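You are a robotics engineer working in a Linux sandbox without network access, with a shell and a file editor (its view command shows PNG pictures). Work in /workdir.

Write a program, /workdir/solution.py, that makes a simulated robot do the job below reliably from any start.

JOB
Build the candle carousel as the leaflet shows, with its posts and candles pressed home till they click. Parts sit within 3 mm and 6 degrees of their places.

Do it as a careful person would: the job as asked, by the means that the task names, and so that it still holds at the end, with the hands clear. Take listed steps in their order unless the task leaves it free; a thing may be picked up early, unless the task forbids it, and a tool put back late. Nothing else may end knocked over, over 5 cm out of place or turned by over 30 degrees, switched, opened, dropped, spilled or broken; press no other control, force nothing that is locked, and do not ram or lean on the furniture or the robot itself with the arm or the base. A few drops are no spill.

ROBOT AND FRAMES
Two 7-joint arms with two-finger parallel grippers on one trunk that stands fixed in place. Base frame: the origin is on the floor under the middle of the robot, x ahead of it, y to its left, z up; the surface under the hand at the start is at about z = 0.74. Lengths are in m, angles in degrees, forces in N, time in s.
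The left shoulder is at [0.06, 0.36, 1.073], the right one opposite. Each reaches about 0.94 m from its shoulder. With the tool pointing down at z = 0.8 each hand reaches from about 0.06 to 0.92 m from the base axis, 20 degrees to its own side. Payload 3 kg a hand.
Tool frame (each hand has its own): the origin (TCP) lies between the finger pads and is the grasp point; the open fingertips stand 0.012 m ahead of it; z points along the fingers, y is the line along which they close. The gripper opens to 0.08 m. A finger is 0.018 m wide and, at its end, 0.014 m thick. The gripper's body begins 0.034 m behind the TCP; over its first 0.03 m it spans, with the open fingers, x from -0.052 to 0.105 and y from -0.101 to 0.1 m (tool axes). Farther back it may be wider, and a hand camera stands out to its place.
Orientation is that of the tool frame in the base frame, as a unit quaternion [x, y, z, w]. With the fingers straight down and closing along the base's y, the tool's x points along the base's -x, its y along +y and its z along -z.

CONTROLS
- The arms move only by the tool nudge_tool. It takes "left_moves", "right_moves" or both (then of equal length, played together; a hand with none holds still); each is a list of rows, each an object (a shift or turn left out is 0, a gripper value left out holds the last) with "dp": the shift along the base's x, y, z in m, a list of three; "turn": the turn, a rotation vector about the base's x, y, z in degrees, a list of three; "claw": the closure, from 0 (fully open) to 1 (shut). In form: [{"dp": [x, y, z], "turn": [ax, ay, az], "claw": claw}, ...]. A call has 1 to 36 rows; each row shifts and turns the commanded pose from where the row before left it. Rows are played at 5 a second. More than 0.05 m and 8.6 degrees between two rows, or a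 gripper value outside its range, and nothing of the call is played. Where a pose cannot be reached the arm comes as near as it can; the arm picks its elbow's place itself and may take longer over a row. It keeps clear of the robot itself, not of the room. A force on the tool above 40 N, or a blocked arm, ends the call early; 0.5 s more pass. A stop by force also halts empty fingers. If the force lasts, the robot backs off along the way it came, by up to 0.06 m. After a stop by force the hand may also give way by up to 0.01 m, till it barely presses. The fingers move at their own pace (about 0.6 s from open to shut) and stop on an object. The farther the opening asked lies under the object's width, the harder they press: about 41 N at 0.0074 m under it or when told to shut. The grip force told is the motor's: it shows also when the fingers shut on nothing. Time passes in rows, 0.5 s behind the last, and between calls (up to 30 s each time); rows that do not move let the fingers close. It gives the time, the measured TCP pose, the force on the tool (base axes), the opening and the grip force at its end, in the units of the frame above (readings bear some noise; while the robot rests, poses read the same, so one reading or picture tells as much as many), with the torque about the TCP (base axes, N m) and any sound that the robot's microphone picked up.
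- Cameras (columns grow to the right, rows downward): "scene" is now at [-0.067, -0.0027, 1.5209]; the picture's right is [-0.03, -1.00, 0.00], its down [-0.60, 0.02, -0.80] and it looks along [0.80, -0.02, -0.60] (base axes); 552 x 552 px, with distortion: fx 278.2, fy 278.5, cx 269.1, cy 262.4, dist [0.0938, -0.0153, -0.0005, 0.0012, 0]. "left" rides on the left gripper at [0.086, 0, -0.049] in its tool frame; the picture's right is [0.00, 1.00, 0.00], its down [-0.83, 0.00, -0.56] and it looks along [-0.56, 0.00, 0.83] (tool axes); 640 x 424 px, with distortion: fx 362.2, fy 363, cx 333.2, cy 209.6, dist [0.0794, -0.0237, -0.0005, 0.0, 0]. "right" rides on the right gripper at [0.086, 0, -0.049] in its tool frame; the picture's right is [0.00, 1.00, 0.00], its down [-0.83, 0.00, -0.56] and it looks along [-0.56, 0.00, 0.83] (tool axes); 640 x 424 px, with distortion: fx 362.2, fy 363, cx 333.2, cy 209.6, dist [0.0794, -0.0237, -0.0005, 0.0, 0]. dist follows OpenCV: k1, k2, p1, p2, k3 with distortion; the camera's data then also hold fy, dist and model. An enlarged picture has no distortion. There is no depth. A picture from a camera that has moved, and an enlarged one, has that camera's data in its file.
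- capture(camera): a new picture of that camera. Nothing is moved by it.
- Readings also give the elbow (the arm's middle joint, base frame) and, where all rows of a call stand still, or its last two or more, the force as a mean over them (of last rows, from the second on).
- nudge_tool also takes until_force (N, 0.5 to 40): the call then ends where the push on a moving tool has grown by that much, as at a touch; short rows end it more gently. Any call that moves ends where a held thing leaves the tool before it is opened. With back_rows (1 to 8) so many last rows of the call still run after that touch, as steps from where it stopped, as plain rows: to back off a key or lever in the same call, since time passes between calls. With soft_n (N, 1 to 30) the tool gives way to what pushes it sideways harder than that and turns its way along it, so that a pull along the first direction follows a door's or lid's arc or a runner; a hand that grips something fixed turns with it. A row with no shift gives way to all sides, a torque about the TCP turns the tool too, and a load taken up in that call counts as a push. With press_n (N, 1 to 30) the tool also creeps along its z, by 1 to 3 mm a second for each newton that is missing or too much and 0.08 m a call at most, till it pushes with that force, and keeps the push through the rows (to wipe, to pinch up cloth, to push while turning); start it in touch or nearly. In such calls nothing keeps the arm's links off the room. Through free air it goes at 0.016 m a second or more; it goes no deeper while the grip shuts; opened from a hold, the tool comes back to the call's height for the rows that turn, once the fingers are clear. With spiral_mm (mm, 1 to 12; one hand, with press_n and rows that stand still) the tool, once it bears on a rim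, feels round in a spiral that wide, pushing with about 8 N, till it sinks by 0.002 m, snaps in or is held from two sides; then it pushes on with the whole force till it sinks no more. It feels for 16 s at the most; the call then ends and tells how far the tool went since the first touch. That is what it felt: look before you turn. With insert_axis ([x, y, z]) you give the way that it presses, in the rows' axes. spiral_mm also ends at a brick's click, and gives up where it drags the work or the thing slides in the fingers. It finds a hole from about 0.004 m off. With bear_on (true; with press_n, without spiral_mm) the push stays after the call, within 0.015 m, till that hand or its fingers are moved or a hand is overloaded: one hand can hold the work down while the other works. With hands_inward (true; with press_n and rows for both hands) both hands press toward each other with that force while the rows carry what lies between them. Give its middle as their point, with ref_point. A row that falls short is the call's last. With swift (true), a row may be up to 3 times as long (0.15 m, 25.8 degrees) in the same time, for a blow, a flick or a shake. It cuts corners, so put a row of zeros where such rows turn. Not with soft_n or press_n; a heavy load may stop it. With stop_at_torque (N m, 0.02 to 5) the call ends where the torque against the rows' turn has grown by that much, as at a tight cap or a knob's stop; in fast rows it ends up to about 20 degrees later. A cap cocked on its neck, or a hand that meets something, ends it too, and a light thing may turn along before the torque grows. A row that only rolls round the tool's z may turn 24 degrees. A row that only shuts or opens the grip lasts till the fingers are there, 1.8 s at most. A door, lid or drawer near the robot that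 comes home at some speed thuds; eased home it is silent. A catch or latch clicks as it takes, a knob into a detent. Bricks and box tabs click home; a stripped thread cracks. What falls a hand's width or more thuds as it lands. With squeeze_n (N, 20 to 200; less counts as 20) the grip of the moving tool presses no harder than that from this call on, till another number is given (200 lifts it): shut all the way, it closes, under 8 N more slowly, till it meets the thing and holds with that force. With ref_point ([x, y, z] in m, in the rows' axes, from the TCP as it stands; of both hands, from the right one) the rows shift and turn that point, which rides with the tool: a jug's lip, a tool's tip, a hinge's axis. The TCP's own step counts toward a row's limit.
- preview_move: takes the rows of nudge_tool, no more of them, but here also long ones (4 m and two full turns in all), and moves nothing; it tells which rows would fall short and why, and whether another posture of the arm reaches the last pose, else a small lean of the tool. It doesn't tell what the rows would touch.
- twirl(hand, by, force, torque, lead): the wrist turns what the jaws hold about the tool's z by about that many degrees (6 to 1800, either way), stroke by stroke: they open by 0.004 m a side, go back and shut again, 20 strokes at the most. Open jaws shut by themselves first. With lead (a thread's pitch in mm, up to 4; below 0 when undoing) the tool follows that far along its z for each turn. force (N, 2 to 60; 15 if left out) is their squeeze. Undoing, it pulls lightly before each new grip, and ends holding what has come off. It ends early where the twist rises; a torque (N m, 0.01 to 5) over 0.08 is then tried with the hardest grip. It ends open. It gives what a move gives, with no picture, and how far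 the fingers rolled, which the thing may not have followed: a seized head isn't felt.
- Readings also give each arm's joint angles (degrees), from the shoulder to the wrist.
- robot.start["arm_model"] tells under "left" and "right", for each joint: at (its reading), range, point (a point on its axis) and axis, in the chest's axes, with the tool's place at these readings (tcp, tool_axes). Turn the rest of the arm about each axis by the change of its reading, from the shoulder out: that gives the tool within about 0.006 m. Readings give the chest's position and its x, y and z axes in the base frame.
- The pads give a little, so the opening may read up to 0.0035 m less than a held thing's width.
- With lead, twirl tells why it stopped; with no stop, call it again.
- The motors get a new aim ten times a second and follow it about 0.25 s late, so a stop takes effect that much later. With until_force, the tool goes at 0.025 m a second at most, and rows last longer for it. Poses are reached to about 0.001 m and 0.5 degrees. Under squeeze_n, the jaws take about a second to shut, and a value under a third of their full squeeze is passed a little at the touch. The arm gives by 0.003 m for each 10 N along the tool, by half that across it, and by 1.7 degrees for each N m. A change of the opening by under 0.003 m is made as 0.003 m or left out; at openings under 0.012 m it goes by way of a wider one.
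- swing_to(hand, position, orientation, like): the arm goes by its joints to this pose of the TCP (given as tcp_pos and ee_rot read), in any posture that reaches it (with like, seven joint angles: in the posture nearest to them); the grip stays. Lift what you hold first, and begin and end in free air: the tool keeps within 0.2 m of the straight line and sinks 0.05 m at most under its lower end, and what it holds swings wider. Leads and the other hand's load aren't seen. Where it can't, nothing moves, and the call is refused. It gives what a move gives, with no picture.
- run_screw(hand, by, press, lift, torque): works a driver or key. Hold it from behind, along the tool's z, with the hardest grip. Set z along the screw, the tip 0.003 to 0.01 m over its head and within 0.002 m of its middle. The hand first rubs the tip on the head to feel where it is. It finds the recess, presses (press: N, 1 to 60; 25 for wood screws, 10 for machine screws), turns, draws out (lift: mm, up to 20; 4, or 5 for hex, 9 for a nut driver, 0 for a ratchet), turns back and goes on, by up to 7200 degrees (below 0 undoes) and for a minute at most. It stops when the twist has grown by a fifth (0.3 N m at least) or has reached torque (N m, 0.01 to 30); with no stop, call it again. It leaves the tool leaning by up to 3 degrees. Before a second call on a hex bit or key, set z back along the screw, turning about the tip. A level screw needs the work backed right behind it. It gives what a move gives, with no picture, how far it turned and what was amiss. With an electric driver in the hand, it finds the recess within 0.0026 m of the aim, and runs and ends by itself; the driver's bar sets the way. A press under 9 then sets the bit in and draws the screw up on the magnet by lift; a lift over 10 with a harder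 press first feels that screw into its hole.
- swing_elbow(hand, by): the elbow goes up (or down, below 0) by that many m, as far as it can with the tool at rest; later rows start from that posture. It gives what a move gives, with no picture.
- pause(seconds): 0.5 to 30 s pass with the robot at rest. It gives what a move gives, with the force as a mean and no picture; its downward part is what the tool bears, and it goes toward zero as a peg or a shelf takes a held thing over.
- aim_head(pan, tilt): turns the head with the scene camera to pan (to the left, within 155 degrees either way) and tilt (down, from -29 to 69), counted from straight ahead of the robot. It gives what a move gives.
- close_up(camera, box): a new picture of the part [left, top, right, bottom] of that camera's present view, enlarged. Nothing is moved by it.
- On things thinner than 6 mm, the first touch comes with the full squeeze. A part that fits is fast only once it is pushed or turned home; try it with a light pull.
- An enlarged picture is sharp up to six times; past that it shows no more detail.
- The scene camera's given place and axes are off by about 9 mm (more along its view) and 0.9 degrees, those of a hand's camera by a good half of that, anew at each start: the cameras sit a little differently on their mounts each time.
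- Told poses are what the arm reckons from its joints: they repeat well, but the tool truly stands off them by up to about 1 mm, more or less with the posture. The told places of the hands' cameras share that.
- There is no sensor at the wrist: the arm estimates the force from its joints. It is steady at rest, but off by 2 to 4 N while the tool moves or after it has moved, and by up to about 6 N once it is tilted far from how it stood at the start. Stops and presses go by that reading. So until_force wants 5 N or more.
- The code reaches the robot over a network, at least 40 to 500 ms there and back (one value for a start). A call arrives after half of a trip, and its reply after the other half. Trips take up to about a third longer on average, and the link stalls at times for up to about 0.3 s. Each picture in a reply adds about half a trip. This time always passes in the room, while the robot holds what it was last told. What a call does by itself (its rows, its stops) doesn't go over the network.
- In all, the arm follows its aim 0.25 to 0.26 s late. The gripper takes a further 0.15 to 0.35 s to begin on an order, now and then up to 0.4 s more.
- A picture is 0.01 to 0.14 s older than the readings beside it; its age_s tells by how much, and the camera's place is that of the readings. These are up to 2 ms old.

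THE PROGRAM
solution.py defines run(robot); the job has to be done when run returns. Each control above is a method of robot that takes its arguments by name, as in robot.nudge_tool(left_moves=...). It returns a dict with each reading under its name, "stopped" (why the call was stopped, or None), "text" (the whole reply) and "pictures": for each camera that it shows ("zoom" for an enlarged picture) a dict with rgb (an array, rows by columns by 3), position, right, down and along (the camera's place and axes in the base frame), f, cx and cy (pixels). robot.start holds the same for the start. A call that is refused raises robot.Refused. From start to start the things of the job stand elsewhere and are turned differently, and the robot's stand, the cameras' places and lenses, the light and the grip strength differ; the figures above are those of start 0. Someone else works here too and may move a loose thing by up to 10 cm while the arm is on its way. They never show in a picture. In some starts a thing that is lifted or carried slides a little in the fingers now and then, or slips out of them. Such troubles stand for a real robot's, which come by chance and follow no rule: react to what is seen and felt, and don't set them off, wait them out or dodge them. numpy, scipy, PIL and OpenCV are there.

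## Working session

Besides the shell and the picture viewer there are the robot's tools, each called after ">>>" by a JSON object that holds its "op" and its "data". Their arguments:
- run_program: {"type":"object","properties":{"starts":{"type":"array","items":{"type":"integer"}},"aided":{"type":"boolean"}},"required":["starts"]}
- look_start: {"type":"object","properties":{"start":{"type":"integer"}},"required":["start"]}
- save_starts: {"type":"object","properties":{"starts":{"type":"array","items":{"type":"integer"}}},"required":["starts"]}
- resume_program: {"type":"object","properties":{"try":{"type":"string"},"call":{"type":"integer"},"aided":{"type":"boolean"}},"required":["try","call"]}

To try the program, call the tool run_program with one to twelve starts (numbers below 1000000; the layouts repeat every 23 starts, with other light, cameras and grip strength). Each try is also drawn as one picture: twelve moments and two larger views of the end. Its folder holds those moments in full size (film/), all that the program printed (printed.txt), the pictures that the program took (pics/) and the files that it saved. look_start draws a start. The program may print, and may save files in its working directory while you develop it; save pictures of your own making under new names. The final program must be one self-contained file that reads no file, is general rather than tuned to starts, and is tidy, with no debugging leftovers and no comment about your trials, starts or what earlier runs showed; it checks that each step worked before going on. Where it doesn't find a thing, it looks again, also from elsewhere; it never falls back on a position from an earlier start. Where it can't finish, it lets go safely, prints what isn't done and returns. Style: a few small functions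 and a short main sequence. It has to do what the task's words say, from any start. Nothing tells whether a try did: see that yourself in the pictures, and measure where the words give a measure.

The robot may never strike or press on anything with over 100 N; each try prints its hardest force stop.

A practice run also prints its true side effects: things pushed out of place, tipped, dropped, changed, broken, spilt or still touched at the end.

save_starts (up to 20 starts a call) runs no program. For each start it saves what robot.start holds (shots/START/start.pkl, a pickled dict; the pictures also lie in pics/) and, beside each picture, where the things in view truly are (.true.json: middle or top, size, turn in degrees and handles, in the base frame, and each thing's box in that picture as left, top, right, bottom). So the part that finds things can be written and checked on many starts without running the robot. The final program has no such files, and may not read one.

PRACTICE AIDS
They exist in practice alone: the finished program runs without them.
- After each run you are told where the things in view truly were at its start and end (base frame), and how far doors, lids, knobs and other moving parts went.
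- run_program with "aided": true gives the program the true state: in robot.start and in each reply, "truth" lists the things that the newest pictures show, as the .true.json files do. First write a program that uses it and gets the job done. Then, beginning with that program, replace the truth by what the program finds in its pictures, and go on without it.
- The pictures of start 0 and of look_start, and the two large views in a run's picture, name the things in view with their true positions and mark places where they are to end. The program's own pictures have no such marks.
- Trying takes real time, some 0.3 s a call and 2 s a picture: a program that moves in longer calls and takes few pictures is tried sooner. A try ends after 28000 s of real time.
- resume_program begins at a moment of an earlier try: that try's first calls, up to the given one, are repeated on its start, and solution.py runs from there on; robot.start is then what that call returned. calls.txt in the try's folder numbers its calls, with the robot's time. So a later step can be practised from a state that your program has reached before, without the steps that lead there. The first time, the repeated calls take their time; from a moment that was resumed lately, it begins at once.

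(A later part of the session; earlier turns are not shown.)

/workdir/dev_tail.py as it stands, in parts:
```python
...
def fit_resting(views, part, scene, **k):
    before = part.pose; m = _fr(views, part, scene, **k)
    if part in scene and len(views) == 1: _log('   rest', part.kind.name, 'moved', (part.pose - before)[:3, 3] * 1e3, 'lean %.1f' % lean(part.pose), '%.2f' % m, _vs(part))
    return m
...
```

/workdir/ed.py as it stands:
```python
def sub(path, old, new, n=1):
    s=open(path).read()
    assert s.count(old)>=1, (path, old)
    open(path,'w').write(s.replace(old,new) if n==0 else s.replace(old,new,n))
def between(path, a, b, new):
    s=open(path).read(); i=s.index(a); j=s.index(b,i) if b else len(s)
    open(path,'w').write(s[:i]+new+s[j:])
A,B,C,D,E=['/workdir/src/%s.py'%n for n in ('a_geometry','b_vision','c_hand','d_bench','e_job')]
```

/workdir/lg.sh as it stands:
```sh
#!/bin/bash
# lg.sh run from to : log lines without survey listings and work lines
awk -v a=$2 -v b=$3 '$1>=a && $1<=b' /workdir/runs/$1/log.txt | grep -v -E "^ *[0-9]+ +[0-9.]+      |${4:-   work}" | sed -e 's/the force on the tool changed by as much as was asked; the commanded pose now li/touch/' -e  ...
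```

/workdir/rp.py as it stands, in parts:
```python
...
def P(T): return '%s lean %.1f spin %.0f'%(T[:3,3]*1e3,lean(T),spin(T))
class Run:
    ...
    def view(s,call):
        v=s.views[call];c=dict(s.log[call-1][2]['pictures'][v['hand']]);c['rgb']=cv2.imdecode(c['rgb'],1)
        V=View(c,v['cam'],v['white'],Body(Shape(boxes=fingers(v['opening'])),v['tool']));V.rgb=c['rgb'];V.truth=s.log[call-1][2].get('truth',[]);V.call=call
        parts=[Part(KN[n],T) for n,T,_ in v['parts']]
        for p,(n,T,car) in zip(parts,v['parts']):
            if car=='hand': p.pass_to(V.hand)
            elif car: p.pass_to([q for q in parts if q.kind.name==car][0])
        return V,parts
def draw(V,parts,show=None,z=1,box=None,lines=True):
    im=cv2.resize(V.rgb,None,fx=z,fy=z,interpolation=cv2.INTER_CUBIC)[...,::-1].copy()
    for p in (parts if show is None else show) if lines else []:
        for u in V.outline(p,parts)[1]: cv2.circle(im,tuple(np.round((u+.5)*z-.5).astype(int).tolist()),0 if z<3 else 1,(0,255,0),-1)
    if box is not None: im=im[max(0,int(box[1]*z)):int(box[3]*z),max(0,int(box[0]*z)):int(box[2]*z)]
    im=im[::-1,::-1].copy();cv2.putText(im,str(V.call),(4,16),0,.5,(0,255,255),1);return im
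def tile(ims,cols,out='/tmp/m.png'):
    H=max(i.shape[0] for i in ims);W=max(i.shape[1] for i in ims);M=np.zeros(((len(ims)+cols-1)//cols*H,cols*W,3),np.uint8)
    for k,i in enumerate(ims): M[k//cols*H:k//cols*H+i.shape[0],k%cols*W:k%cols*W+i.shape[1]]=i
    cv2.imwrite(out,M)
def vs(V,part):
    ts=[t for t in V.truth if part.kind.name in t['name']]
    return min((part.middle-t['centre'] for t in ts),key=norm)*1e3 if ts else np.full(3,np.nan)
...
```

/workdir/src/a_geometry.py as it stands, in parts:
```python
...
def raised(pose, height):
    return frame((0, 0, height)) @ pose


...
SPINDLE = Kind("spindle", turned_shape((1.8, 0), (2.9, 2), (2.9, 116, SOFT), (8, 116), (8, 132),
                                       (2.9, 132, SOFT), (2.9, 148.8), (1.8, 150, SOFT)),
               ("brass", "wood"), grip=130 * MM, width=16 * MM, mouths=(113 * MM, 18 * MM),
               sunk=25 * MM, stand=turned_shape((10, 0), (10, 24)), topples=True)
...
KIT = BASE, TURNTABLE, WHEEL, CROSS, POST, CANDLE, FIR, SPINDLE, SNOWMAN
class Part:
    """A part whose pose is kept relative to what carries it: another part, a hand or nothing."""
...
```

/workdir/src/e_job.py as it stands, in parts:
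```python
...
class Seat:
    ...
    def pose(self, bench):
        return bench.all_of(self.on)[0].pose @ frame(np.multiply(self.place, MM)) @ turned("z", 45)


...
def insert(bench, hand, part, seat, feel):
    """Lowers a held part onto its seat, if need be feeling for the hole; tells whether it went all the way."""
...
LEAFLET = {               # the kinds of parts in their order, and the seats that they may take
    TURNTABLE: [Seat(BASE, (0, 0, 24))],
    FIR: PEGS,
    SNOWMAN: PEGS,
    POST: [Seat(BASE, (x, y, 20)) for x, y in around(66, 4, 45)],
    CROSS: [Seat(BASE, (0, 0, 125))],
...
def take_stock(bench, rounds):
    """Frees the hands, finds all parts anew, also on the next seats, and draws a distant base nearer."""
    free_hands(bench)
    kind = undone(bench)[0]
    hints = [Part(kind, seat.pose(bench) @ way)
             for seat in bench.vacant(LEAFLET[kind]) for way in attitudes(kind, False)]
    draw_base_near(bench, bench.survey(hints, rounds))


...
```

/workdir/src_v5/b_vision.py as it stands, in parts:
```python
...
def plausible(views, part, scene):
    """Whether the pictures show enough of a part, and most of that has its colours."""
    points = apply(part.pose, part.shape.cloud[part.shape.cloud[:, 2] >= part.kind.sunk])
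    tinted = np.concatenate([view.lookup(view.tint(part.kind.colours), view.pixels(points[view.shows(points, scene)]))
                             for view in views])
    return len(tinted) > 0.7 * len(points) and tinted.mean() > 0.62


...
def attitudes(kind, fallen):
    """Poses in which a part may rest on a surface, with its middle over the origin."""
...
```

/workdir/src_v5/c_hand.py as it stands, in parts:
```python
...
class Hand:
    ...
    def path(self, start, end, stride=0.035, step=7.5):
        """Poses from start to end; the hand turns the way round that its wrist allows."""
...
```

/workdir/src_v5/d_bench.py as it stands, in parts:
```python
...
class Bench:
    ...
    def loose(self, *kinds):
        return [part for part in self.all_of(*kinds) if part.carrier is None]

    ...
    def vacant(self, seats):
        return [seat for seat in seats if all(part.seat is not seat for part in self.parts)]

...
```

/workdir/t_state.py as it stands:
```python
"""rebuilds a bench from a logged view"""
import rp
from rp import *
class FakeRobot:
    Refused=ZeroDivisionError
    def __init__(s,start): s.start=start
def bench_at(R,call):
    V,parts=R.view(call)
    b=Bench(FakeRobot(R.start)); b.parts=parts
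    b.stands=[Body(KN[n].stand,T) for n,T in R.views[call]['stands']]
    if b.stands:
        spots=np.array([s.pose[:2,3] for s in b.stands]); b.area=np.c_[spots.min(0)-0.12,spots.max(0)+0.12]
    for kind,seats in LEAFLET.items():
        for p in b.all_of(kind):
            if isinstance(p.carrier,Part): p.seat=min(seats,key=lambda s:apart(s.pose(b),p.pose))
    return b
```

```bash
cd /workdir && ./lg.sh 036_start115 470 665 "   work|figures|snap" | cut -c1-170 | head -50; ./lg.sh 036_start115 925 960 "   work|figures|snap"; python - <<'E'
import sys; sys.path.insert(0,'/workdir')
from rp import *
R=Run('036_start115'); last=None
for c,(n,k,o) in enumerate(R.log,1):
    for t in o.get('truth') or []:
        if 'spindle' in t['name'] and c>470 and (t['centre'],t['tilt'])!=last: last=(t['centre'],t['tilt']); print(c,last)
E
```

```text
 472 856.9 fetched [574.2 190.6 746.9] lean 4.7 spin 0 vs truth [-1.3 0.7 0.7] w 14.9 local [ 0.3 -0. 129.6] lean 179.6 spin -60
 474 860.5 DROPPING spindle [610.9 28.7 913.7] lean 0.4 spin 13
 477 865.1 TROUBLE in build_in dropped on purpose
 523 959.6 survey 8 views 173s
 523 959.6 base at [609.4 25.3 740. ] lean 0.3 spin 88
 528 997.7 CHOOSE True left spindle [607. 24.5 777. ] lean 2.3 spin 133 | tool [611.1 27.7 906.9] lean 177.7 spin -17 | to [609.6 24.6 906. ] lean 179.7 spin -107 
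 533 1005.6 rest spindle moved [ 1.7 1.2 -0. ] lean 1.8 0.40 vs truth [ 0.7 3.1 -17. ]
 533 1005.6 TROUBLE in fetch the spindle is not where it was
 533 1005.6 TROUBLE in build_in the spindle is not where it was
 578 1104.7 survey 8 views 180s
 578 1104.7 base at [609.5 25.5 740.2] lean 0.3 spin 88
 583 1141.4 CHOOSE True left spindle [606.4 19.4 777.5] lean 4.2 spin 133 | tool [611.3 27.6 907.1] lean 175.8 spin -122 | to [609.7 24.7 906.2] lean 179.7 spin -107 
 588 1149.3 rest spindle moved [-2.7 -4.5 0.2] lean 6.1 0.49 vs truth [ -2.2 -2.3 -16.8]
 591 1155.3 fetched [603.7 14.9 777.7] lean 6.1 spin 133 vs truth [ -2.2 -2.3 -16.8] w 14.9 local [ -0.3 -1.5 132.7] lean 179.5 spin 105
 596 1160.6 held [ -0.3 -0.2 131.8] lean 179.8 spin 105 0.56 w 15.9 vs truth [ 0.2 -2.3 -16.2] 0.9s
 599 1164.2 held [ -0.9 -0.4 131.8] lean 179.7 spin 105 0.54 w 15.9 vs truth [ 0.1 -1.8 -16.3] 0.9s
 599 1164.2 aligned True [ 0.5 0.1 120.8] lean 0.4 spin 0 | tool [ 608.8 24.7 1029.5] lean 179.6 spin -92
 601 1169.0 -> row 11 (left hand): the force on the tool changed by as much as was asked; the commanded pose now l [] [0.6102, 0.0241, 1.0051] [-0.3, -0.5, 1.6] 0.0159
 601 1169.0 inserted False [-0.7 -0.7 96.4] lean 0.1 spin -0
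 605 1172.1 held [ -0.3 -0.6 131.8] lean 179.7 spin 105 0.48 w 15.9 vs truth [ 0.1 -2.1 -15.4] 1.0s
 608 1175.8 held [ -0.5 -0.6 131.8] lean 179.7 spin 105 0.59 w 15.9 vs truth [ 0.8 -1.5 -16.2] 0.9s
 611 1179.0 held [ -0.9 -0.5 131.8] lean 179.6 spin 105 0.48 w 15.9 vs truth [ 0.8 -2. -16.3] 1.0s
 611 1179.0 aligned True [ -0.2 0.2 120.8] lean 0.4 spin 0 | tool [ 609.6 24.4 1029.5] lean 179.6 spin -92
 613 1183.9 -> row 10 (left hand): the force on the tool changed by as much as was asked; the commanded pose now l [] [0.6099, 0.024, 1.005] [-0.1, -1.0, 1.2] 0.0159
 617 1200.1 held [ 0.3 -0.3 131.7] lean 179.7 spin 105 0.58 w 15.8 vs truth [ 0.8 -1.8 -16.1] 0.9s
 620 1203.2 held [ -0.1 0.2 131.8] lean 179.9 spin 105 0.51 w 15.8 vs truth [ 0. -1.4 -15.8] 0.9s
 623 1206.3 held [ -0.7 0.1 131.8] lean 179.8 spin 105 0.51 w 15.8 vs truth [ 0.2 -0.8 -16. ] 0.9s
 626 1209.4 held [ -0.8 -0.7 131.9] lean 179.7 spin 105 0.56 w 15.8 vs truth [ -0.1 -1. -15.6] 0.8s
 626 1209.4 aligned True [-0.1 0.5 25.5] lean 0.1 spin 0 | tool [610. 26.5 934.3] lean 179.7 spin -92
 628 1214.3 -> row 10 (left hand): the force on the tool changed by as much as was asked; the commanded pose now l [] [0.6105, 0.027, 0.9098] [-0.9, -4.6, 1.1] 0.0158
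 628 1214.3 inserted True [-0.4 -1.1 1. ] lean 0.3 spin 0
 632 1217.7 rest spindle moved [ 0.1 -1.7 0.3] lean 0.3 0.49 vs truth [ 0.1 -1.7 -17.6]
 632 1217.7 DONE spindle left: 0
 633 1217.7 CHOOSE True left candle [ 564.5 -170. 746. ] lean 0.0 spin 0 | tool [ 564.5 -170. 802. ] lean 170.0 spin -105 | to [696. 23.2 819. ] lean 170.0 spin 178 
 638 1236.8 rest candle moved [ 0.8 0. -0.1] lean 0.1 0.63 vs truth [0.4 0. 2.8]
 641 1241.9 fetched [ 565.4 -170. 745.8] lean 0.1 spin 0 vs truth [1.4 0. 2.8] w 13.8 local [ 9.3 0.6 55.1] lean 170.3 spin -105
 645 1247.8 held [ 9.3 0.2 55.4] lean 170.3 spin -105 0.83 w 13.8 vs truth [-0.3 0.6 1.9] 0.6s
 648 1257.0 held [ 9.4 0.3 55.6] lean 170.3 spin -105 0.84 w 13.8 vs truth [-0.2 0. 1.8] 0.4s
 648 1257.0 aligned True [-0.4 -0.2 22.3] lean 0.2 spin 0 | tool [695.9 23.6 842.2] lean 170.2 spin 178
 650 1260.9 inserted True [-0.4 0.1 -0.1] lean 0.4 spin -0
 654 1264.4 pressed True
 656 1266.7 DONE candle left: 3
 661 1282.8 CHOOSE True right candle [ 564.6 -350.1 745.8] lean 0.0 spin 0 | tool [ 564.6 -350.1 801.8] lean 170.0 spin 120 | to [524.1 29. 819.3] lean 169.9 spin -2 
 928 1825.0 held [ 0.1 0.3 37.1] lean 179.8 spin 30 0.87 w 22.8 vs truth [-0.4 -0.6 -0.2] 0.6s
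 931 1828.1 held [ 0.2 0.4 37.2] lean 179.7 spin 30 0.86 w 22.8 vs truth [-0.7 -0.3 0.3] 0.6s
 934 1830.9 held [ 0.1 0.3 37. ] lean 179.7 spin 30 0.87 w 22.8 vs truth [-0.6 -0.6 0.3] 0.6s
 937 1833.7 held [ 0.1 0.4 37.1] lean 179.8 spin 30 0.85 w 22.8 vs truth [-0.5 -0.3 0.2] 0.6s
 937 1833.7 aligned True [ 0.4 -0.2 25.9] lean 0.3 spin 0 | tool [611.1 25.6 971.2] lean 179.5 spin 73
 939 1837.0 -> row 5 (right hand): the force on the tool changed by as much as was asked; the commanded pose now l [] [0.6107, 0.0259, 0.9631] [0.9, -0.2, 1.5] 0.0228
 939 1837.0 inserted False [ 0.4 0.1 17.8] lean 0.2 spin -0
 943 1839.9 held [ 0.1 0.4 37.1] lean 179.8 spin 30 0.86 w 22.8 vs truth [-0.6 -0.1 0.1] 0.5s
 946 1843.0 held [ 0.1 0.4 37.1] lean 179.8 spin 30 0.85 w 22.8 vs truth [-0.2 0.4 0.4] 0.5s
 946 1843.0 aligned True [-0.3 -0.3 26.1] lean 0.1 spin -0 | tool [610.3 25.4 971.5] lean 179.7 spin 73
 948 1847.1 inserted True [ 0.6 0. -0.1] lean 0.1 spin -0
 952 1850.3 rest vane wheel moved [-0. -0.5 -0.5] lean 0.1 0.92 vs truth [-0.3 -0.5 0.2]
 952 1850.3 DONE vane wheel left: 0
 960 1863.0 END cpu 804
471 ([0.579, 0.193, 0.821], 5)
472 ([0.58, 0.194, 0.821], 5)
473 ([0.579, 0.193, 0.989], 5)
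474 ([0.612, 0.028, 0.988], 0)
475 ([0.61, 0.024, 0.869], 5)
592 ([0.609, 0.024, 1.003], 4)
593 ([0.611, 0.024, 1.005], 4)
594 ([0.611, 0.027, 1.007], 3)
597 ([0.609, 0.027, 0.988], 3)
598 ([0.609, 0.026, 0.989], 3)
600 ([0.61, 0.026, 0.986], 3)
601 ([0.61, 0.026, 0.964], 3)
602 ([0.61, 0.026, 1.006], 3)
603 ([0.608, 0.027, 1.006], 3)
604 ([0.609, 0.027, 1.005], 3)
606 ([0.609, 0.026, 0.989], 3)
609 ([0.61, 0.026, 0.988], 3)
610 ([0.61, 0.026, 0.989], 3)
611 ([0.609, 0.026, 0.989], 3)
612 ([0.61, 0.026, 0.987], 3)
613 ([0.61, 0.026, 0.964], 3)
614 ([0.609, 0.023, 0.884], 3)
615 ([0.609, 0.025, 0.893], 2)
616 ([0.609, 0.025, 0.894], 2)
618 ([0.61, 0.026, 0.894], 2)
621 ([0.61, 0.026, 0.894], 1)
624 ([0.61, 0.026, 0.893], 1)
625 ([0.61, 0.027, 0.893], 1)
627 ([0.61, 0.027, 0.893], 0)
628 ([0.61, 0.027, 0.869], 1)
629 ([0.61, 0.026, 0.869], 2)
717 ([0.61, 0.025, 0.869], 2)
929 ([0.61, 0.026, 0.869], 1)
932 ([0.61, 0.025, 0.869], 1)
935 ([0.61, 0.026, 0.869], 1)
940 ([0.61, 0.025, 0.869], 1)
944 ([0.61, 0.026, 0.869], 1)
948 ([0.61, 0.025, 0.851], 0)
950 ([0.61, 0.024, 0.851], 0)
```

```bash
cd /workdir && cat > /tmp/e6.py <<'E'
from ed import *
sub(E,'''    """Frees the hands, finds all parts anew, also on the next seats, and draws a distant base nearer."""''','''    """Frees the hands, finds all parts anew, also in or on the next seats, and draws a distant base nearer."""''')
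sub(E,'''    hints = [Part(kind, seat.pose(bench) @ way)
             for seat in bench.vacant(LEAFLET[kind]) for way in attitudes(kind, False)]
''','''    hints = [Part(kind, raised(seat.pose(bench), height) @ way) for seat in bench.vacant(LEAFLET[kind])
             for height in (0, *kind.mouths) for way in attitudes(kind, False)]
''')
E
PYTHONPATH=/workdir python /tmp/e6.py; cat > /tmp/t_h.py <<'E'
from rp import *
from t_state import *
R=Run('036_start115'); cs=[c for c in R.views if 477<c<=523]; print(cs)
b=bench_at(R,cs[4]); print([p.kind.name for p in b.loose(*KIT)])
for p in b.loose(SPINDLE): b.parts.remove(p)
seat=LEAFLET[SPINDLE][0]
for vv in (cs[:4],cs):
  views=[R.view(c)[0] for c in vv]
  for h in (0,*SPINDLE.mouths):
    p=Part(SPINDLE,raised(seat.pose(b),h))
    for k in range(2):
        m=fit_resting(views,p,b.parts,rise=5); print(len(views),h,'%.2f'%m,P(p.pose),vs(views[0],p),plausible(views,p,b.parts))
tile([draw(v,b.parts+[p],show=[p],z=2,box=(100,100,420,400)) for v in (views[0],views[2])],2)
E
PYTHONPATH=/workdir:$PYTHONPATH python /tmp/t_h.py
```

```text
[483, 487, 495, 499, 507, 511, 519, 523]
['base', 'vane wheel', 'candle', 'candle', 'candle', 'candle']
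4 0 0.31 [612.3  26.1 777.1] lean 1.6 spin 133 [  0.5   1.3 -16.9] True
4 0 0.32 [613.2  25.9 777.5] lean 1.9 spin 133 [  0.7   1.3 -16.5] True
4 0.113 0.09 [606.7  26.6 887.2] lean 1.9 spin 133 [-1.2  1.4 93.2] False
4 0.113 0.10 [605.5  26.6 886.1] lean 2.9 spin 133 [-0.8  1.6 92. ] False
4 0.018000000000000002 0.63 [613.3  23.6 794.4] lean 2.1 spin 133 [1.6 1.8 0.3] True
4 0.018000000000000002 0.92 [609.1  19.4 793.3] lean 4.3 spin 132 [ 0.9  0.8 -0.9] True
8 0 0.32 [608.9  25.8 776.5] lean 0.6 spin 133 [ -0.8   1.2 -17.5] True
8 0 0.33 [608.9  25.8 777. ] lean 0.6 spin 133 [ -1.   1. -17.] True
8 0.113 0.07 [609.7  23.4 887.6] lean 0.7 spin 133 [ 0.   0.3 93.6] False
8 0.113 0.08 [611.7  22.2 886.3] lean 1.5 spin 133 [ 1.4  0.1 92.3] False
8 0.018000000000000002 0.58 [608.5  25.4 794.2] lean 1.2 spin 133 [-0.5  2.6  0.2] True
8 0.018000000000000002 0.87 [607.   19.2 793.3] lean 4.7 spin 133 [-0.1  0.6 -0.9] True
```

```bash
cd /workdir; cat mk.sh; ls; wc -l src/*; cat src/c_hand.py
```

```text
#!/bin/bash
cd /workdir; cat src/*.py > solution.py
[ "$1" = dev ] && cat dev_tail.py >> solution.py
[ -n "$2" ] && echo "_DROP.update($2)" >> solution.py
python -m py_compile solution.py && rm -rf __pycache__ && wc -l solution.py
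MR.npy
cal1.py
cal2.py
cal3.py
cal4.py
cal5.py
cal6.py
cal7.py
col.py
dev_seat.py
dev_tail.py
devfit.py
devlib.py
dv.py
ed.py
ev.py
lg.sh
mk.sh
mkres.py
mont.py
p5.npy
p_cal.npy
pics
rp.py
runs
shots
solution.py
solution_clean_v5.py
src
src_v1
src_v2
src_v3
src_v4
src_v5
start0
t_cal0.py
t_cal1.py
t_cal2.py
t_det.py
t_fill.py
t_first.py
t_flip.py
t_grey.py
t_held.py
t_ik.py
t_mount.py
t_pl.py
t_plan.py
t_search.py
t_slant.py
t_state.py
t_surv.py
vis.py
  345 src/a_geometry.py
  285 src/b_vision.py
  159 src/c_hand.py
  189 src/d_bench.py
  448 src/e_job.py
 1426 total
# ---------------------------------------------------------------- a hand

VANTAGES = [              # for calibrating a camera: yaw, pitch, and the hand's offset to its own side
    (65, 5, 0), (45, -15, 0), (25, 25, 0), (-5, -12, -0.1), (-5, -12, 0.12),
    (-45, 20, 0), (-75, -10, 0.08), (-105, 5, -0.08)]


def rows_along(poses):
    return [{"dp": (b - a)[:3, 3].tolist(),
             "turn": Rotation.from_matrix(b[:3, :3] @ a[:3, :3].T).as_rotvec(degrees=True).tolist()}
            for a, b in zip(poses, poses[1:])]


@dataclass
class Body:
    shape: Shape
    pose: np.ndarray


class Hand:
    """One arm with its gripper and its camera."""

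    def __init__(self, robot, name):
        self.robot, self.name, self.side = robot, name, 1 if name == "left" else -1
        self.rest = frame((0.30, 0.66 * self.side, 1.10)) @ tool_attitude(0, 0)
        self.showing = frame((0.55, 0.08 * self.side, 1.0)) @ tool_attitude(0, 0)
        self.posture = robot.start[f"{name}_joint angles"]
        self.white = white_point(robot.start["pictures"][name]["rgb"])
        self.shoulder = np.array([0.06, 0.36 * self.side, 1.073])
        self.mount, self.clicked, self.mishaps = np.eye(4), False, []
        self.read(robot.start)

    def read(self, reply):
        readings = "tcp_pos", "ee_rot", "joint angles", "gripper_width", "grasp_force"
        position, attitude, joints, self.opening, self.squeeze = (reply[f"{self.name}_{key}"] for key in readings)
        self.pose = frame(position, Rotation.from_quat(attitude).as_matrix())
        self.twisted = max(abs(joints[0]), abs(joints[2])) > 75
        self.clicked |= any(line.startswith("heard") and "snap" in line for line in reply["text"].splitlines())

    def play(self, rows, **options):
        """Plays rows, and tells whether they ran to their end."""
        for begin in range(0, len(rows), 36):
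            reply = self.robot.nudge_tool(**{f"{self.name}_moves": rows[begin:begin + 36]}, **options)
            self.read(reply)
            if reply["stopped"]:
                return False
        return True

    def path(self, start, end, stride=0.035, step=7.5):
        """Poses from start to end; the hand turns the way round that its wrist allows."""
        yaw, turn = spin(start), wrapped(spin(end) - spin(start))
        if abs(turn) > 45:
            rolled = self.roll(end) - self.roll(start)
            turn = rolled + wrapped(turn - rolled)
        tilts = [(turned("z", -spin(pose)) @ pose)[:3, :3] for pose in (start, end)]
        swing = Rotation.from_matrix(tilts[1] @ tilts[0].T).as_rotvec()
        rows = 1 + int(max(apart(start, end) / stride, np.hypot(turn, np.degrees(norm(swing))) / step))
        return [frame(start[:3, 3] + share * (end - start)[:3, 3]) @ turned("z", yaw + share * turn)
                @ frame(rotation=Rotation.from_rotvec(share * swing).as_matrix() @ tilts[0])
                for share in np.linspace(0, 1, rows + 1)]

    def can_follow(self, stops):
        """Whether the robot's preview finds every pose on the way through these stops in reach."""
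        poses = [self.pose]
        for stop in stops:
            poses += self.path(poses[-1], stop, stride=0.25, step=30)[1:]
        with suppress(self.robot.Refused):
            return "fall short" not in self.robot.preview_move(**{f"{self.name}_moves": rows_along(poses)})["text"]
        return False

    def move(self, target, stride=0.035, **options):
        return self.play(rows_along(self.path(self.pose, target, stride)), **options)

    def lower(self, target):
        """Goes slowly to target, or till it touches something."""
        self.move(target, stride=3 * MM, until_force=7)

    def go(self, target, **options):
        """Moves through free air, and makes sure that the hand got there."""
        for _ in range(3):
            stopped = not self.move(target, **options)
            if apart(self.pose, target) < 3 * MM and lean(self.pose, target) < 2:
                return
            if stopped:
                raise Trouble(f"the {self.name} hand was stopped on its way")
        raise OutOfReach(f"the {self.name} hand does not reach its aim")

    def park(self):
        """Goes up and aside, where the other arm has no business, and untwists the shoulder."""
        self.move(at_height(self.pose, max(self.pose[2, 3], 1.08)))
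        self.move(self.rest)
        with suppress(self.robot.Refused):
            self.read(self.robot.swing_to(hand=self.name, position=self.rest[:3, 3].tolist(),
                                          orientation=[0, 1, 0, 0], like=self.posture))
        self.go(self.rest)

    def set_opening(self, width):
        """Opens or shuts the fingers, anew if a jolt has halted them."""
        for _ in range(3):
            if self.play([{"claw": 1 - width / 0.08}]):
                return

    def holds(self, part):
        return part.carrier is self and self.opening > 3 * MM and self.squeeze > 10

    def look(self):
        self.play([{}] * 2)
        picture = self.robot.capture(camera=self.name)["pictures"][self.name]
        axes = Rotation.from_matrix(np.c_[picture["right"], picture["down"], picture["along"]]).as_matrix()
        camera = frame(apply(self.pose, CAMERA), axes) @ self.mount
        return View(picture, camera, self.white, Body(Shape(boxes=fingers(self.opening)), self.pose))

    def wrist(self, pose):
        """For a tool pose, with the elbow up: the way from shoulder to wrist, and the forearm's direction."""
        tool, offset = pose[:3, 2], 0
        for _ in range(4):
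            x, y, z = arm = apply(pose, (0, 0, -0.207)) - offset - self.shoulder
            length, level = norm(arm), np.hypot(x, y)
            dip = np.arccos(min((length ** 2 + 0.0476) / (0.786 * length), 1)) + 0.212 - np.arctan2(z, level)
            forearm = np.array([x / level * np.cos(dip), y / level * np.cos(dip), -np.sin(dip)])
            offset = 0.088 * unit(forearm - forearm @ tool * tool)
        return arm, forearm

    def balls(self, pose):
        """The middles of balls that enclose the wrist and the forearm near it, wherever the elbow is."""
        arm = self.wrist(pose)[0]
        back, across = -unit(arm), unit(np.array([-arm[1], arm[0], 0]))
        return self.shoulder + arm + grid((0, 0.06, 0.12), (0, -0.06, 0.06)) @ [back, across]

    def roll(self, pose):
        """How far the last joint stands from the middle of its range, counted like the tool's yaw."""
        x, y, _ = self.wrist(pose)[1] @ pose[:3, :3]
        return wrapped(45 * self.side - np.degrees(np.arctan2(y, -x)))

    def strain(self, pose):
        """A cost that grows as a tool pose nears the arm's limits or earlier mishaps; endless out of reach."""
        arm, forearm = self.wrist(pose)
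        bend, tilt = np.degrees(np.arccos(forearm @ pose[:3, 2])), 180 - lean(pose)
        across = max(0.6 - self.side * pose[1, 3], 0)
        repeats = sum(norm((pose - bad)[:2, 3]) < 0.03 and norm((pose - bad)[:3, :3]) < 0.6 for bad in self.mishaps)
        if norm(arm) > 0.712 or bend < 8 or tilt > 60 or across > 1.02 or repeats > 2:
            return np.inf
        roll = abs(self.roll(pose))
        return np.inf if roll > 133 else ((max(norm(arm) - 0.62, 0) / 0.05) ** 3 + (max(35 - bend, 0) / 12) ** 2
                                          + (roll / 110) ** 6 + (tilt / 20) ** 2 + 2 * across ** 2 + 3 * repeats)

    def calibrate(self, base):
        """Learns how the camera really sits on the hand, from pictures of the base from several sides."""
        views, homeward = [], unit((self.shoulder - base.middle) * (1, 1, 0))
        for yaw, pitch, aside in VANTAGES:
            facing = tool_attitude(yaw * self.side, pitch) @ frame((0.03, aside * self.side, -0.22))
            poses = [frame(base.middle + homeward * back) @ facing for back in np.arange(0, 0.17, 0.02)]
            for pose in [pose for pose in poses if self.strain(pose) < 7][:1]:
                self.go(pose)
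                views.append(self.look())
        correction, base.pose = solve_mount(views, base.pose)
        self.mount = self.mount @ correction
```

```bash
cd /workdir; cat src/a_geometry.py
```

```text
"""Builds the candle carousel in the order of its leaflet.

The parts are found by fitting their outlines to the hand cameras' pictures. Over its seat, a held
part and the work are measured in the same picture; the part is then lowered by feel and checked.
"""
import itertools
from contextlib import suppress
from dataclasses import dataclass, replace
from operator import itemgetter

import cv2
import numpy as np
from numpy.linalg import inv, norm
from scipy.optimize import least_squares
from scipy.spatial import KDTree
from scipy.spatial.distance import cdist
from scipy.spatial.transform import Rotation

MM = 0.001
TABLE = 0.74
MAT = TABLE + 6 * MM
TABLE_AREA = (0.38, 1.0), (-0.62, 0.70)
CAMERA = 0.086, 0, -0.049     # its place in the tool frame
FOREARM = 0.07                # its radius
first = itemgetter(0)


class Trouble(Exception):
    """A step did not go as it should."""


class OutOfReach(Trouble):
    """An arm fell short of its aim."""


# ---------------------------------------------------------------- poses (4 x 4 matrices)

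def frame(position=(0, 0, 0), rotation=np.eye(3)):
    pose = np.eye(4)
    pose[:3, :3], pose[:3, 3] = rotation, position
    return pose


def turned(axis, degrees):
    return frame(rotation=Rotation.from_euler(axis, degrees, degrees=True).as_matrix())


def twist(step):
    return frame(step[:3], Rotation.from_rotvec(step[3:]).as_matrix())


def raised(pose, height):
    return frame((0, 0, height)) @ pose


def at_height(pose, z):
    return raised(pose, z - pose[2, 3])


def apply(pose, points):
    return np.asarray(points, float) @ pose[:3, :3].T + pose[:3, 3]


def apart(a, b):
    return norm(a[:3, 3] - b[:3, 3])


def unit(vector):
    return vector / norm(vector)


def lean(a, b=np.eye(4)):
    """The angle between the z axes of two poses, in degrees."""
    return np.degrees(np.arccos(np.clip(a[:3, 2] @ b[:3, 2], -1, 1)))


def spin(pose):
    """How far a pose is turned about z, in degrees."""
    return np.degrees(np.arctan2(-pose[0, 1], pose[1, 1]))


def wrapped(degrees, period=360):
    return (degrees + period / 2) % period - period / 2


def nearest_twin(pose, other, period):
    """pose, turned about its z by whole periods (0: by any angle) till it is most like other."""
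    angle = spin(inv(pose) @ other)
    return pose @ turned("z", angle - wrapped(angle, period) if period else angle)


def unrolled(pose):
    """A lying pose, rolled about its z till its x points down."""
    return frame(pose[:3, 3]) @ turned("z", np.degrees(np.arctan2(pose[1, 2], pose[0, 2]))) @ turned("y", lean(pose))


def tool_attitude(yaw, pitch):
    """Fingers down, then swung forward by pitch; at yaw 0 the camera is on the robot's side."""
    return turned("z", yaw) @ turned("y", 180 - pitch)


def around(radius, count, start=0):
    angles = np.radians(start + np.arange(count) * 360 / count)
    return radius * np.c_[np.cos(angles), np.sin(angles)]


def square(pose, reach):
    """The spans along x and y that lie within reach of a pose."""
    return [(at - reach, at + reach) for at in pose[:2, 3]]


def grid(*axes):
    return np.array(list(itertools.product(*axes)))


# ---------------------------------------------------------------- shapes

def spread(rows, counts):
    """Each row repeated count times, with evenly spaced shares between 0 and 1."""
    counts = np.ceil(counts).astype(int)
    index = np.repeat(np.arange(len(rows)), counts)
    rank = np.arange(len(index)) - np.repeat(np.cumsum(counts) - counts, counts)
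    return rows[index], (rank + 0.5) / counts[index]


def box(x, y, z, pose=np.eye(4)):
    """A box from its spans in mm, as (pose of its middle, half sizes)."""
    low, high = np.array([x, y, z]).T * MM
    return pose @ frame((low + high) / 2), abs(high - low) / 2


SOFT = "no visible rim"


class Shape:
    """Turned profiles (x, y, [(radius, z), ...]), further rims and straight edges in mm, and boxes."""

    def __init__(self, lathes=(), rims=(), lines=(), boxes=()):
        cones = [(x, y, *a[:2], *b[:2]) for x, y, profile in lathes
                 for a, b in zip(profile, profile[1:]) if b[1] > a[1]]
        rims = [(x, y, *a) for x, y, profile in lathes for a in profile if SOFT not in a] + list(rims)
        self.cones = np.reshape(cones, (-1, 6)) * MM
        self.rims = np.reshape(rims, (-1, 4)) * MM
        self.lines = np.reshape(lines, (-1, 2, 3)) * MM
        self.boxes = [(inv(pose), half) for pose, half in boxes]
        lattice = grid(np.linspace(-1, 1, 5), np.linspace(-1, 1, 5), (-1, 1))
        self.cloud = np.vstack([self.fixed_edges(5 * MM)[0], self.skin(5 * MM)]
                               + [apply(pose, lattice * half) for pose, half in boxes])
        self.radius, self.height = self.cones[:, 2].max(initial=0), self.cones[:, 5].max(initial=0)

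    def skin(self, spacing):
        cones, share = spread(self.cones, (self.cones[:, 5] - self.cones[:, 3]) / spacing)
        levels = np.c_[cones[:, :2], cones[:, 2:4] + share[:, None] * (cones[:, 4:] - cones[:, 2:4])]
        return self.circles(levels, spacing)[0]

    @staticmethod
    def circles(rims, spacing):
        rims, share = spread(rims, np.clip(2 * np.pi * rims[:, 2] / spacing, 10, 140))
        x, y, r, z = rims.T
        c, s = np.cos(2 * np.pi * share), np.sin(2 * np.pi * share)
        return np.c_[x + r * c, y + r * s, z], np.c_[-s, c, 0 * c]

    def fixed_edges(self, spacing):
        points, along = self.circles(self.rims, spacing)
        lines, share = spread(self.lines, norm(self.lines[:, 1] - self.lines[:, 0], axis=1) / spacing)
        way = lines[:, 1] - lines[:, 0]
        return (np.vstack([points, lines[:, 0] + share[:, None] * way]),
                np.vstack([along, way / norm(way, axis=1)[:, None]]))

    def edges(self, eye, spacing):
        """Points on the edges that show from eye, and their directions, counterclockwise round the body."""
        edges = [self.fixed_edges(spacing)]
        cones, share = spread(self.cones, (self.cones[:, 5] - self.cones[:, 3]) / spacing / 1.5)
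        x, y, r0, z0, r1, z1 = cones.T
        slope, r, z = (r1 - r0) / (z1 - z0), r0 + share * (r1 - r0), z0 + share * (z1 - z0)
        graze = (r0 + slope * (eye[2] - z0)) / np.hypot(eye[0] - x, eye[1] - y)
        real = abs(graze) < 1
        for side in (-1, 1):
            angle = np.arctan2(eye[1] - y, eye[0] - x) + side * np.arccos(np.clip(graze, -1, 1))
            c, s = np.cos(angle), np.sin(angle)
            edges.append((np.c_[x + r * c, y + r * s, z][real], side * np.c_[slope * c, slope * s, 1 + 0 * c][real]))
        points, along = (np.vstack(column) for column in zip(*edges))
        shown = ~self.hides(points, eye, -0.12 * MM)
        return points[shown], along[shown]

    def hides(self, points, eye, grow):
        """Which points lie behind the shape, swollen by grow, as seen from eye."""
        x, y, r0, z0, r1, z1 = self.cones.T
        px, py, pz = points.T[:, :, None]
        dx, dy, dz = (eye - points + 1e-9).T[:, :, None]
        ends = np.array([z0 - grow - pz, z1 + grow - pz]) / dz
        near, far = np.maximum(ends.min(0), 0), np.minimum(ends.max(0), 1)
        slope = (r1 - r0) / (z1 - z0)
        r, dr = r0 + grow + slope * (pz - z0), slope * dz
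        a = dx * dx + dy * dy - dr * dr
        b = (px - x) * dx + (py - y) * dy - r * dr
        c = (px - x) ** 2 + (py - y) ** 2 - r * r
        deepest = np.min([(a * t + 2 * b) * t + c for t in (near, far, np.clip(-b / a, near, far))], axis=0)
        hidden = ((far > near) & (deepest < 0)).any(1)
        for to_box, half in self.boxes:
            start = apply(to_box, points)
            ends = np.array([-half - grow - start, half + grow - start]) / (apply(to_box, eye) - start + 1e-9)
            hidden |= np.maximum(ends.min(0).max(1), 0) < np.minimum(ends.max(0).min(1), 1)
        return hidden

    def lowest(self, pose):
        return apply(pose, self.cloud)[:, 2].min()

    def lying(self):
        """The pose in which it comes to rest on its side: with its centre of mass as low as can be."""
        poses = [turned("y", tilt) @ frame((0, 0, -0.4 * self.height)) for tilt in np.arange(80, 110, 0.5)]
        pose = max(poses, key=self.lowest)
        return raised(pose, -self.lowest(pose))

    def distance(self, points):
        """The least distance from the points to the shape's boxes."""
        gaps = [np.maximum(abs(apply(to_box, points)) - half, 0) for to_box, half in self.boxes]
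        return np.sqrt(min((gap * gap).sum(1).min(initial=1) for gap in gaps))


def fingers(opening):
    spans = [side * (opening / MM / 2 + np.array([0, 14, 7, 27])) for side in (-1, 1)]
    return [piece for y in spans for piece in (box((-9, 9), y[:2], (-10, 12)), box((-11, 11), y[2:], (-34, -10)))]


def hand_shape(opening):
    """The gripper with its camera and wrist, in the tool frame."""
    return Shape(boxes=fingers(opening) + [
        box((-21, 21), (-104, 104), (-70, -34)), box((-27, 27), (-104, 104), (-135, -70)),
        box((-52, -21), (-18, 18), (-90, -50)), box((76, 117), (-17, 17), (-92, -62)),
        box((93, 108), (-17, 17), (-62, -52)), box((27, 76), (-6, 6), (-110, -78)),
        box((-48, 70), (-70, 70), (-260, -112))])


# ---------------------------------------------------------------- the kit

@dataclass(eq=False)
class Kind:
    name: str
    shape: Shape
    colours: tuple        # the first is the most telling
    count: int = 1
    fold: int = 0         # turns that leave it the same; 0: any
    grip: float = 0       # height of the grasp over its foot
    width: float = 0      # its thickness there
    mouths: tuple = ()    # its heights over its seat where it meets a hole or a pin
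    sunk: float = 0       # how much of it its stand may hide
    stand: Shape = None   # what keeps it upright on the mat
    clicks: bool = False
    topples: bool = False


def base_shape():
    disc = [(104, 0, SOFT), (106, 4, SOFT), (106, 16, SOFT), (103, 20)]
    pin = [(8, 20), (8, 24), (2.9, 24, SOFT), (2.9, 35, SOFT), (2, 36, SOFT)]
    cup = [(15, 22, SOFT), (16, 23), (10.5, 23, SOFT), (10.5, 37)]
    dowel = [(3.9, 20, SOFT), (3.9, 32.8), (2.7, 34, SOFT)]
    return Shape([(0, 0, disc), (0, 0, pin)] + [(x, y, cup) for x, y in around(86, 4)]
                 + [(x, y, dowel) for x, y in around(66, 4, 45)])


def turntable_shape():
    peg = [(2.9, 6, SOFT), (2.9, 13), (2, 14, SOFT)]
    return Shape([(0, 0, [(46, 0), (46, 6), (11, 6), (11, 30)])] + [(x, y, peg) for x, y in around(31, 3)],
                 rims=[(0, 0, 3.5, 30)])


def cross_shape():
    arms = [turned("z", yaw) for yaw in range(0, 360, 90)]
    sides = [(56, 6.8, 9.1), (14, 6.8, 9.1)], [(14, -6.8, 9.1), (56, -6.8, 9.1)]
    return Shape([(0, 0, [(14, 0, SOFT), (14, 24)])] + [(x, y, [(11, 0), (11, 10)]) for x, y in around(66, 4)],
                 lines=[apply(arm, side) for arm in arms for side in sides],
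                 boxes=[box((12, 57), (-6.6, 6.6), (0, 9), arm) for arm in arms])


def wheel_shape():
    spokes = [turned("z", yaw) for yaw in range(0, 360, 45)]
    sides = [(88, 15.3, 18.1), (20, 5.6, 13)], [(20, -5.6, 9.1), (88, -15.3, 4)]
    blade = frame((0, 0, 10.5 * MM)) @ turned("x", 25)
    return Shape([(0, 0, [(16, 0, SOFT), (16, 22), (12, 22, SOFT), (12, 40), (6, 46)])],
                 lines=[apply(spoke, side) for spoke in spokes for side in sides],
                 boxes=[box(x, (-y, y), (-0.3, 0.3), spoke @ blade) for spoke in spokes
                        for x, y in (((16, 45), 5), ((45, 70), 9.5), ((70, 102), 13.5))])


def turned_shape(*profile):
    return Shape([(0, 0, profile)])


BASE = Kind("base", base_shape(), ("brown", "brass", "wood"), fold=4, grip=37 * MM, width=21 * MM)
TURNTABLE = Kind("turntable", turntable_shape(), ("wood", "brown"), fold=3,
                 grip=28 * MM, width=22 * MM, mouths=(12 * MM,))
FIR = Kind("fir", turned_shape((11, 0, SOFT), (11, 10, SOFT), (13, 11.3), (8.2, 24, SOFT), (10.6, 25.3),
                               (6.3, 36.5, SOFT), (7.6, 38.6), (1, 55, SOFT)),
           ("green",), count=2, grip=32 * MM, width=21 * MM, mouths=(8 * MM,), topples=True)
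SNOWMAN = Kind("snowman", turned_shape((11, 0), (11, 12, SOFT), (12.1, 16.6, SOFT), (12.1, 22.3, SOFT), (8.4, 29),
                                       (8.4, 32), (8.7, 34.3, SOFT), (8.7, 39, SOFT), (7, 43, SOFT), (9, 43),
                                       (9, 45), (6, 45, SOFT), (6, 54)),
               ("grey", "red"), grip=25 * MM, width=24 * MM, mouths=(8 * MM,), topples=True)
POST = Kind("post", turned_shape((10.5, 0), (10.5, 16), (8, 16, SOFT), (8, 20, SOFT), (9.1, 22.8), (8, 25, SOFT),
                                 (8, 99, SOFT), (10.5, 99), (10.5, 105), (3.9, 105), (3.9, 115), (2, 117, SOFT)),
            ("wood",), count=4, grip=88 * MM, width=16 * MM, mouths=(14 * MM,),
            stand=turned_shape((4, 0), (4, 14)), clicks=True, topples=True)
CROSS = Kind("cross", cross_shape(), ("brown",), fold=4, grip=24 * MM, width=28 * MM, mouths=(12 * MM,))
SPINDLE = Kind("spindle", turned_shape((1.8, 0), (2.9, 2), (2.9, 116, SOFT), (8, 116), (8, 132),
                                       (2.9, 132, SOFT), (2.9, 148.8), (1.8, 150, SOFT)),
               ("brass", "wood"), grip=130 * MM, width=16 * MM, mouths=(113 * MM, 18 * MM),
               sunk=25 * MM, stand=turned_shape((10, 0), (10, 24)), topples=True)
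CANDLE = Kind("candle", turned_shape((5, 0), (7, 2), (7, 64), (2, 70, SOFT), (0.6, 70, SOFT), (0.6, 76, SOFT)),
              ("red",), count=4, grip=56 * MM, width=14 * MM, mouths=(14 * MM,),
              sunk=18 * MM, stand=turned_shape((13, 0), (13, 18)), clicks=True, topples=True)
WHEEL = Kind("vane wheel", wheel_shape(), ("wood", "brown"), fold=8, grip=37 * MM, width=24 * MM, mouths=(18 * MM,))
KIT = BASE, TURNTABLE, WHEEL, CROSS, POST, CANDLE, FIR, SPINDLE, SNOWMAN


class Part:
    """A part whose pose is kept relative to what carries it: another part, a hand or nothing."""

    def __init__(self, kind, pose):
        self.kind, self.shape = kind, kind.shape
        self.carrier, self.local = None, pose
        self.taken_from = self.gripped = self.seat = None

    @property
    def pose(self):
        return self.local if self.carrier is None else self.carrier.pose @ self.local

    @pose.setter
    def pose(self, pose):
        self.local = pose if self.carrier is None else inv(self.carrier.pose) @ pose

    @property
    def middle(self):
        return apply(self.pose, (0, 0, self.shape.height / 2))

    @property
    def fallen(self):
        return lean(self.pose) > 45

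    def pass_to(self, carrier):
        pose = self.pose
        self.carrier = carrier
        self.pose = pose
```

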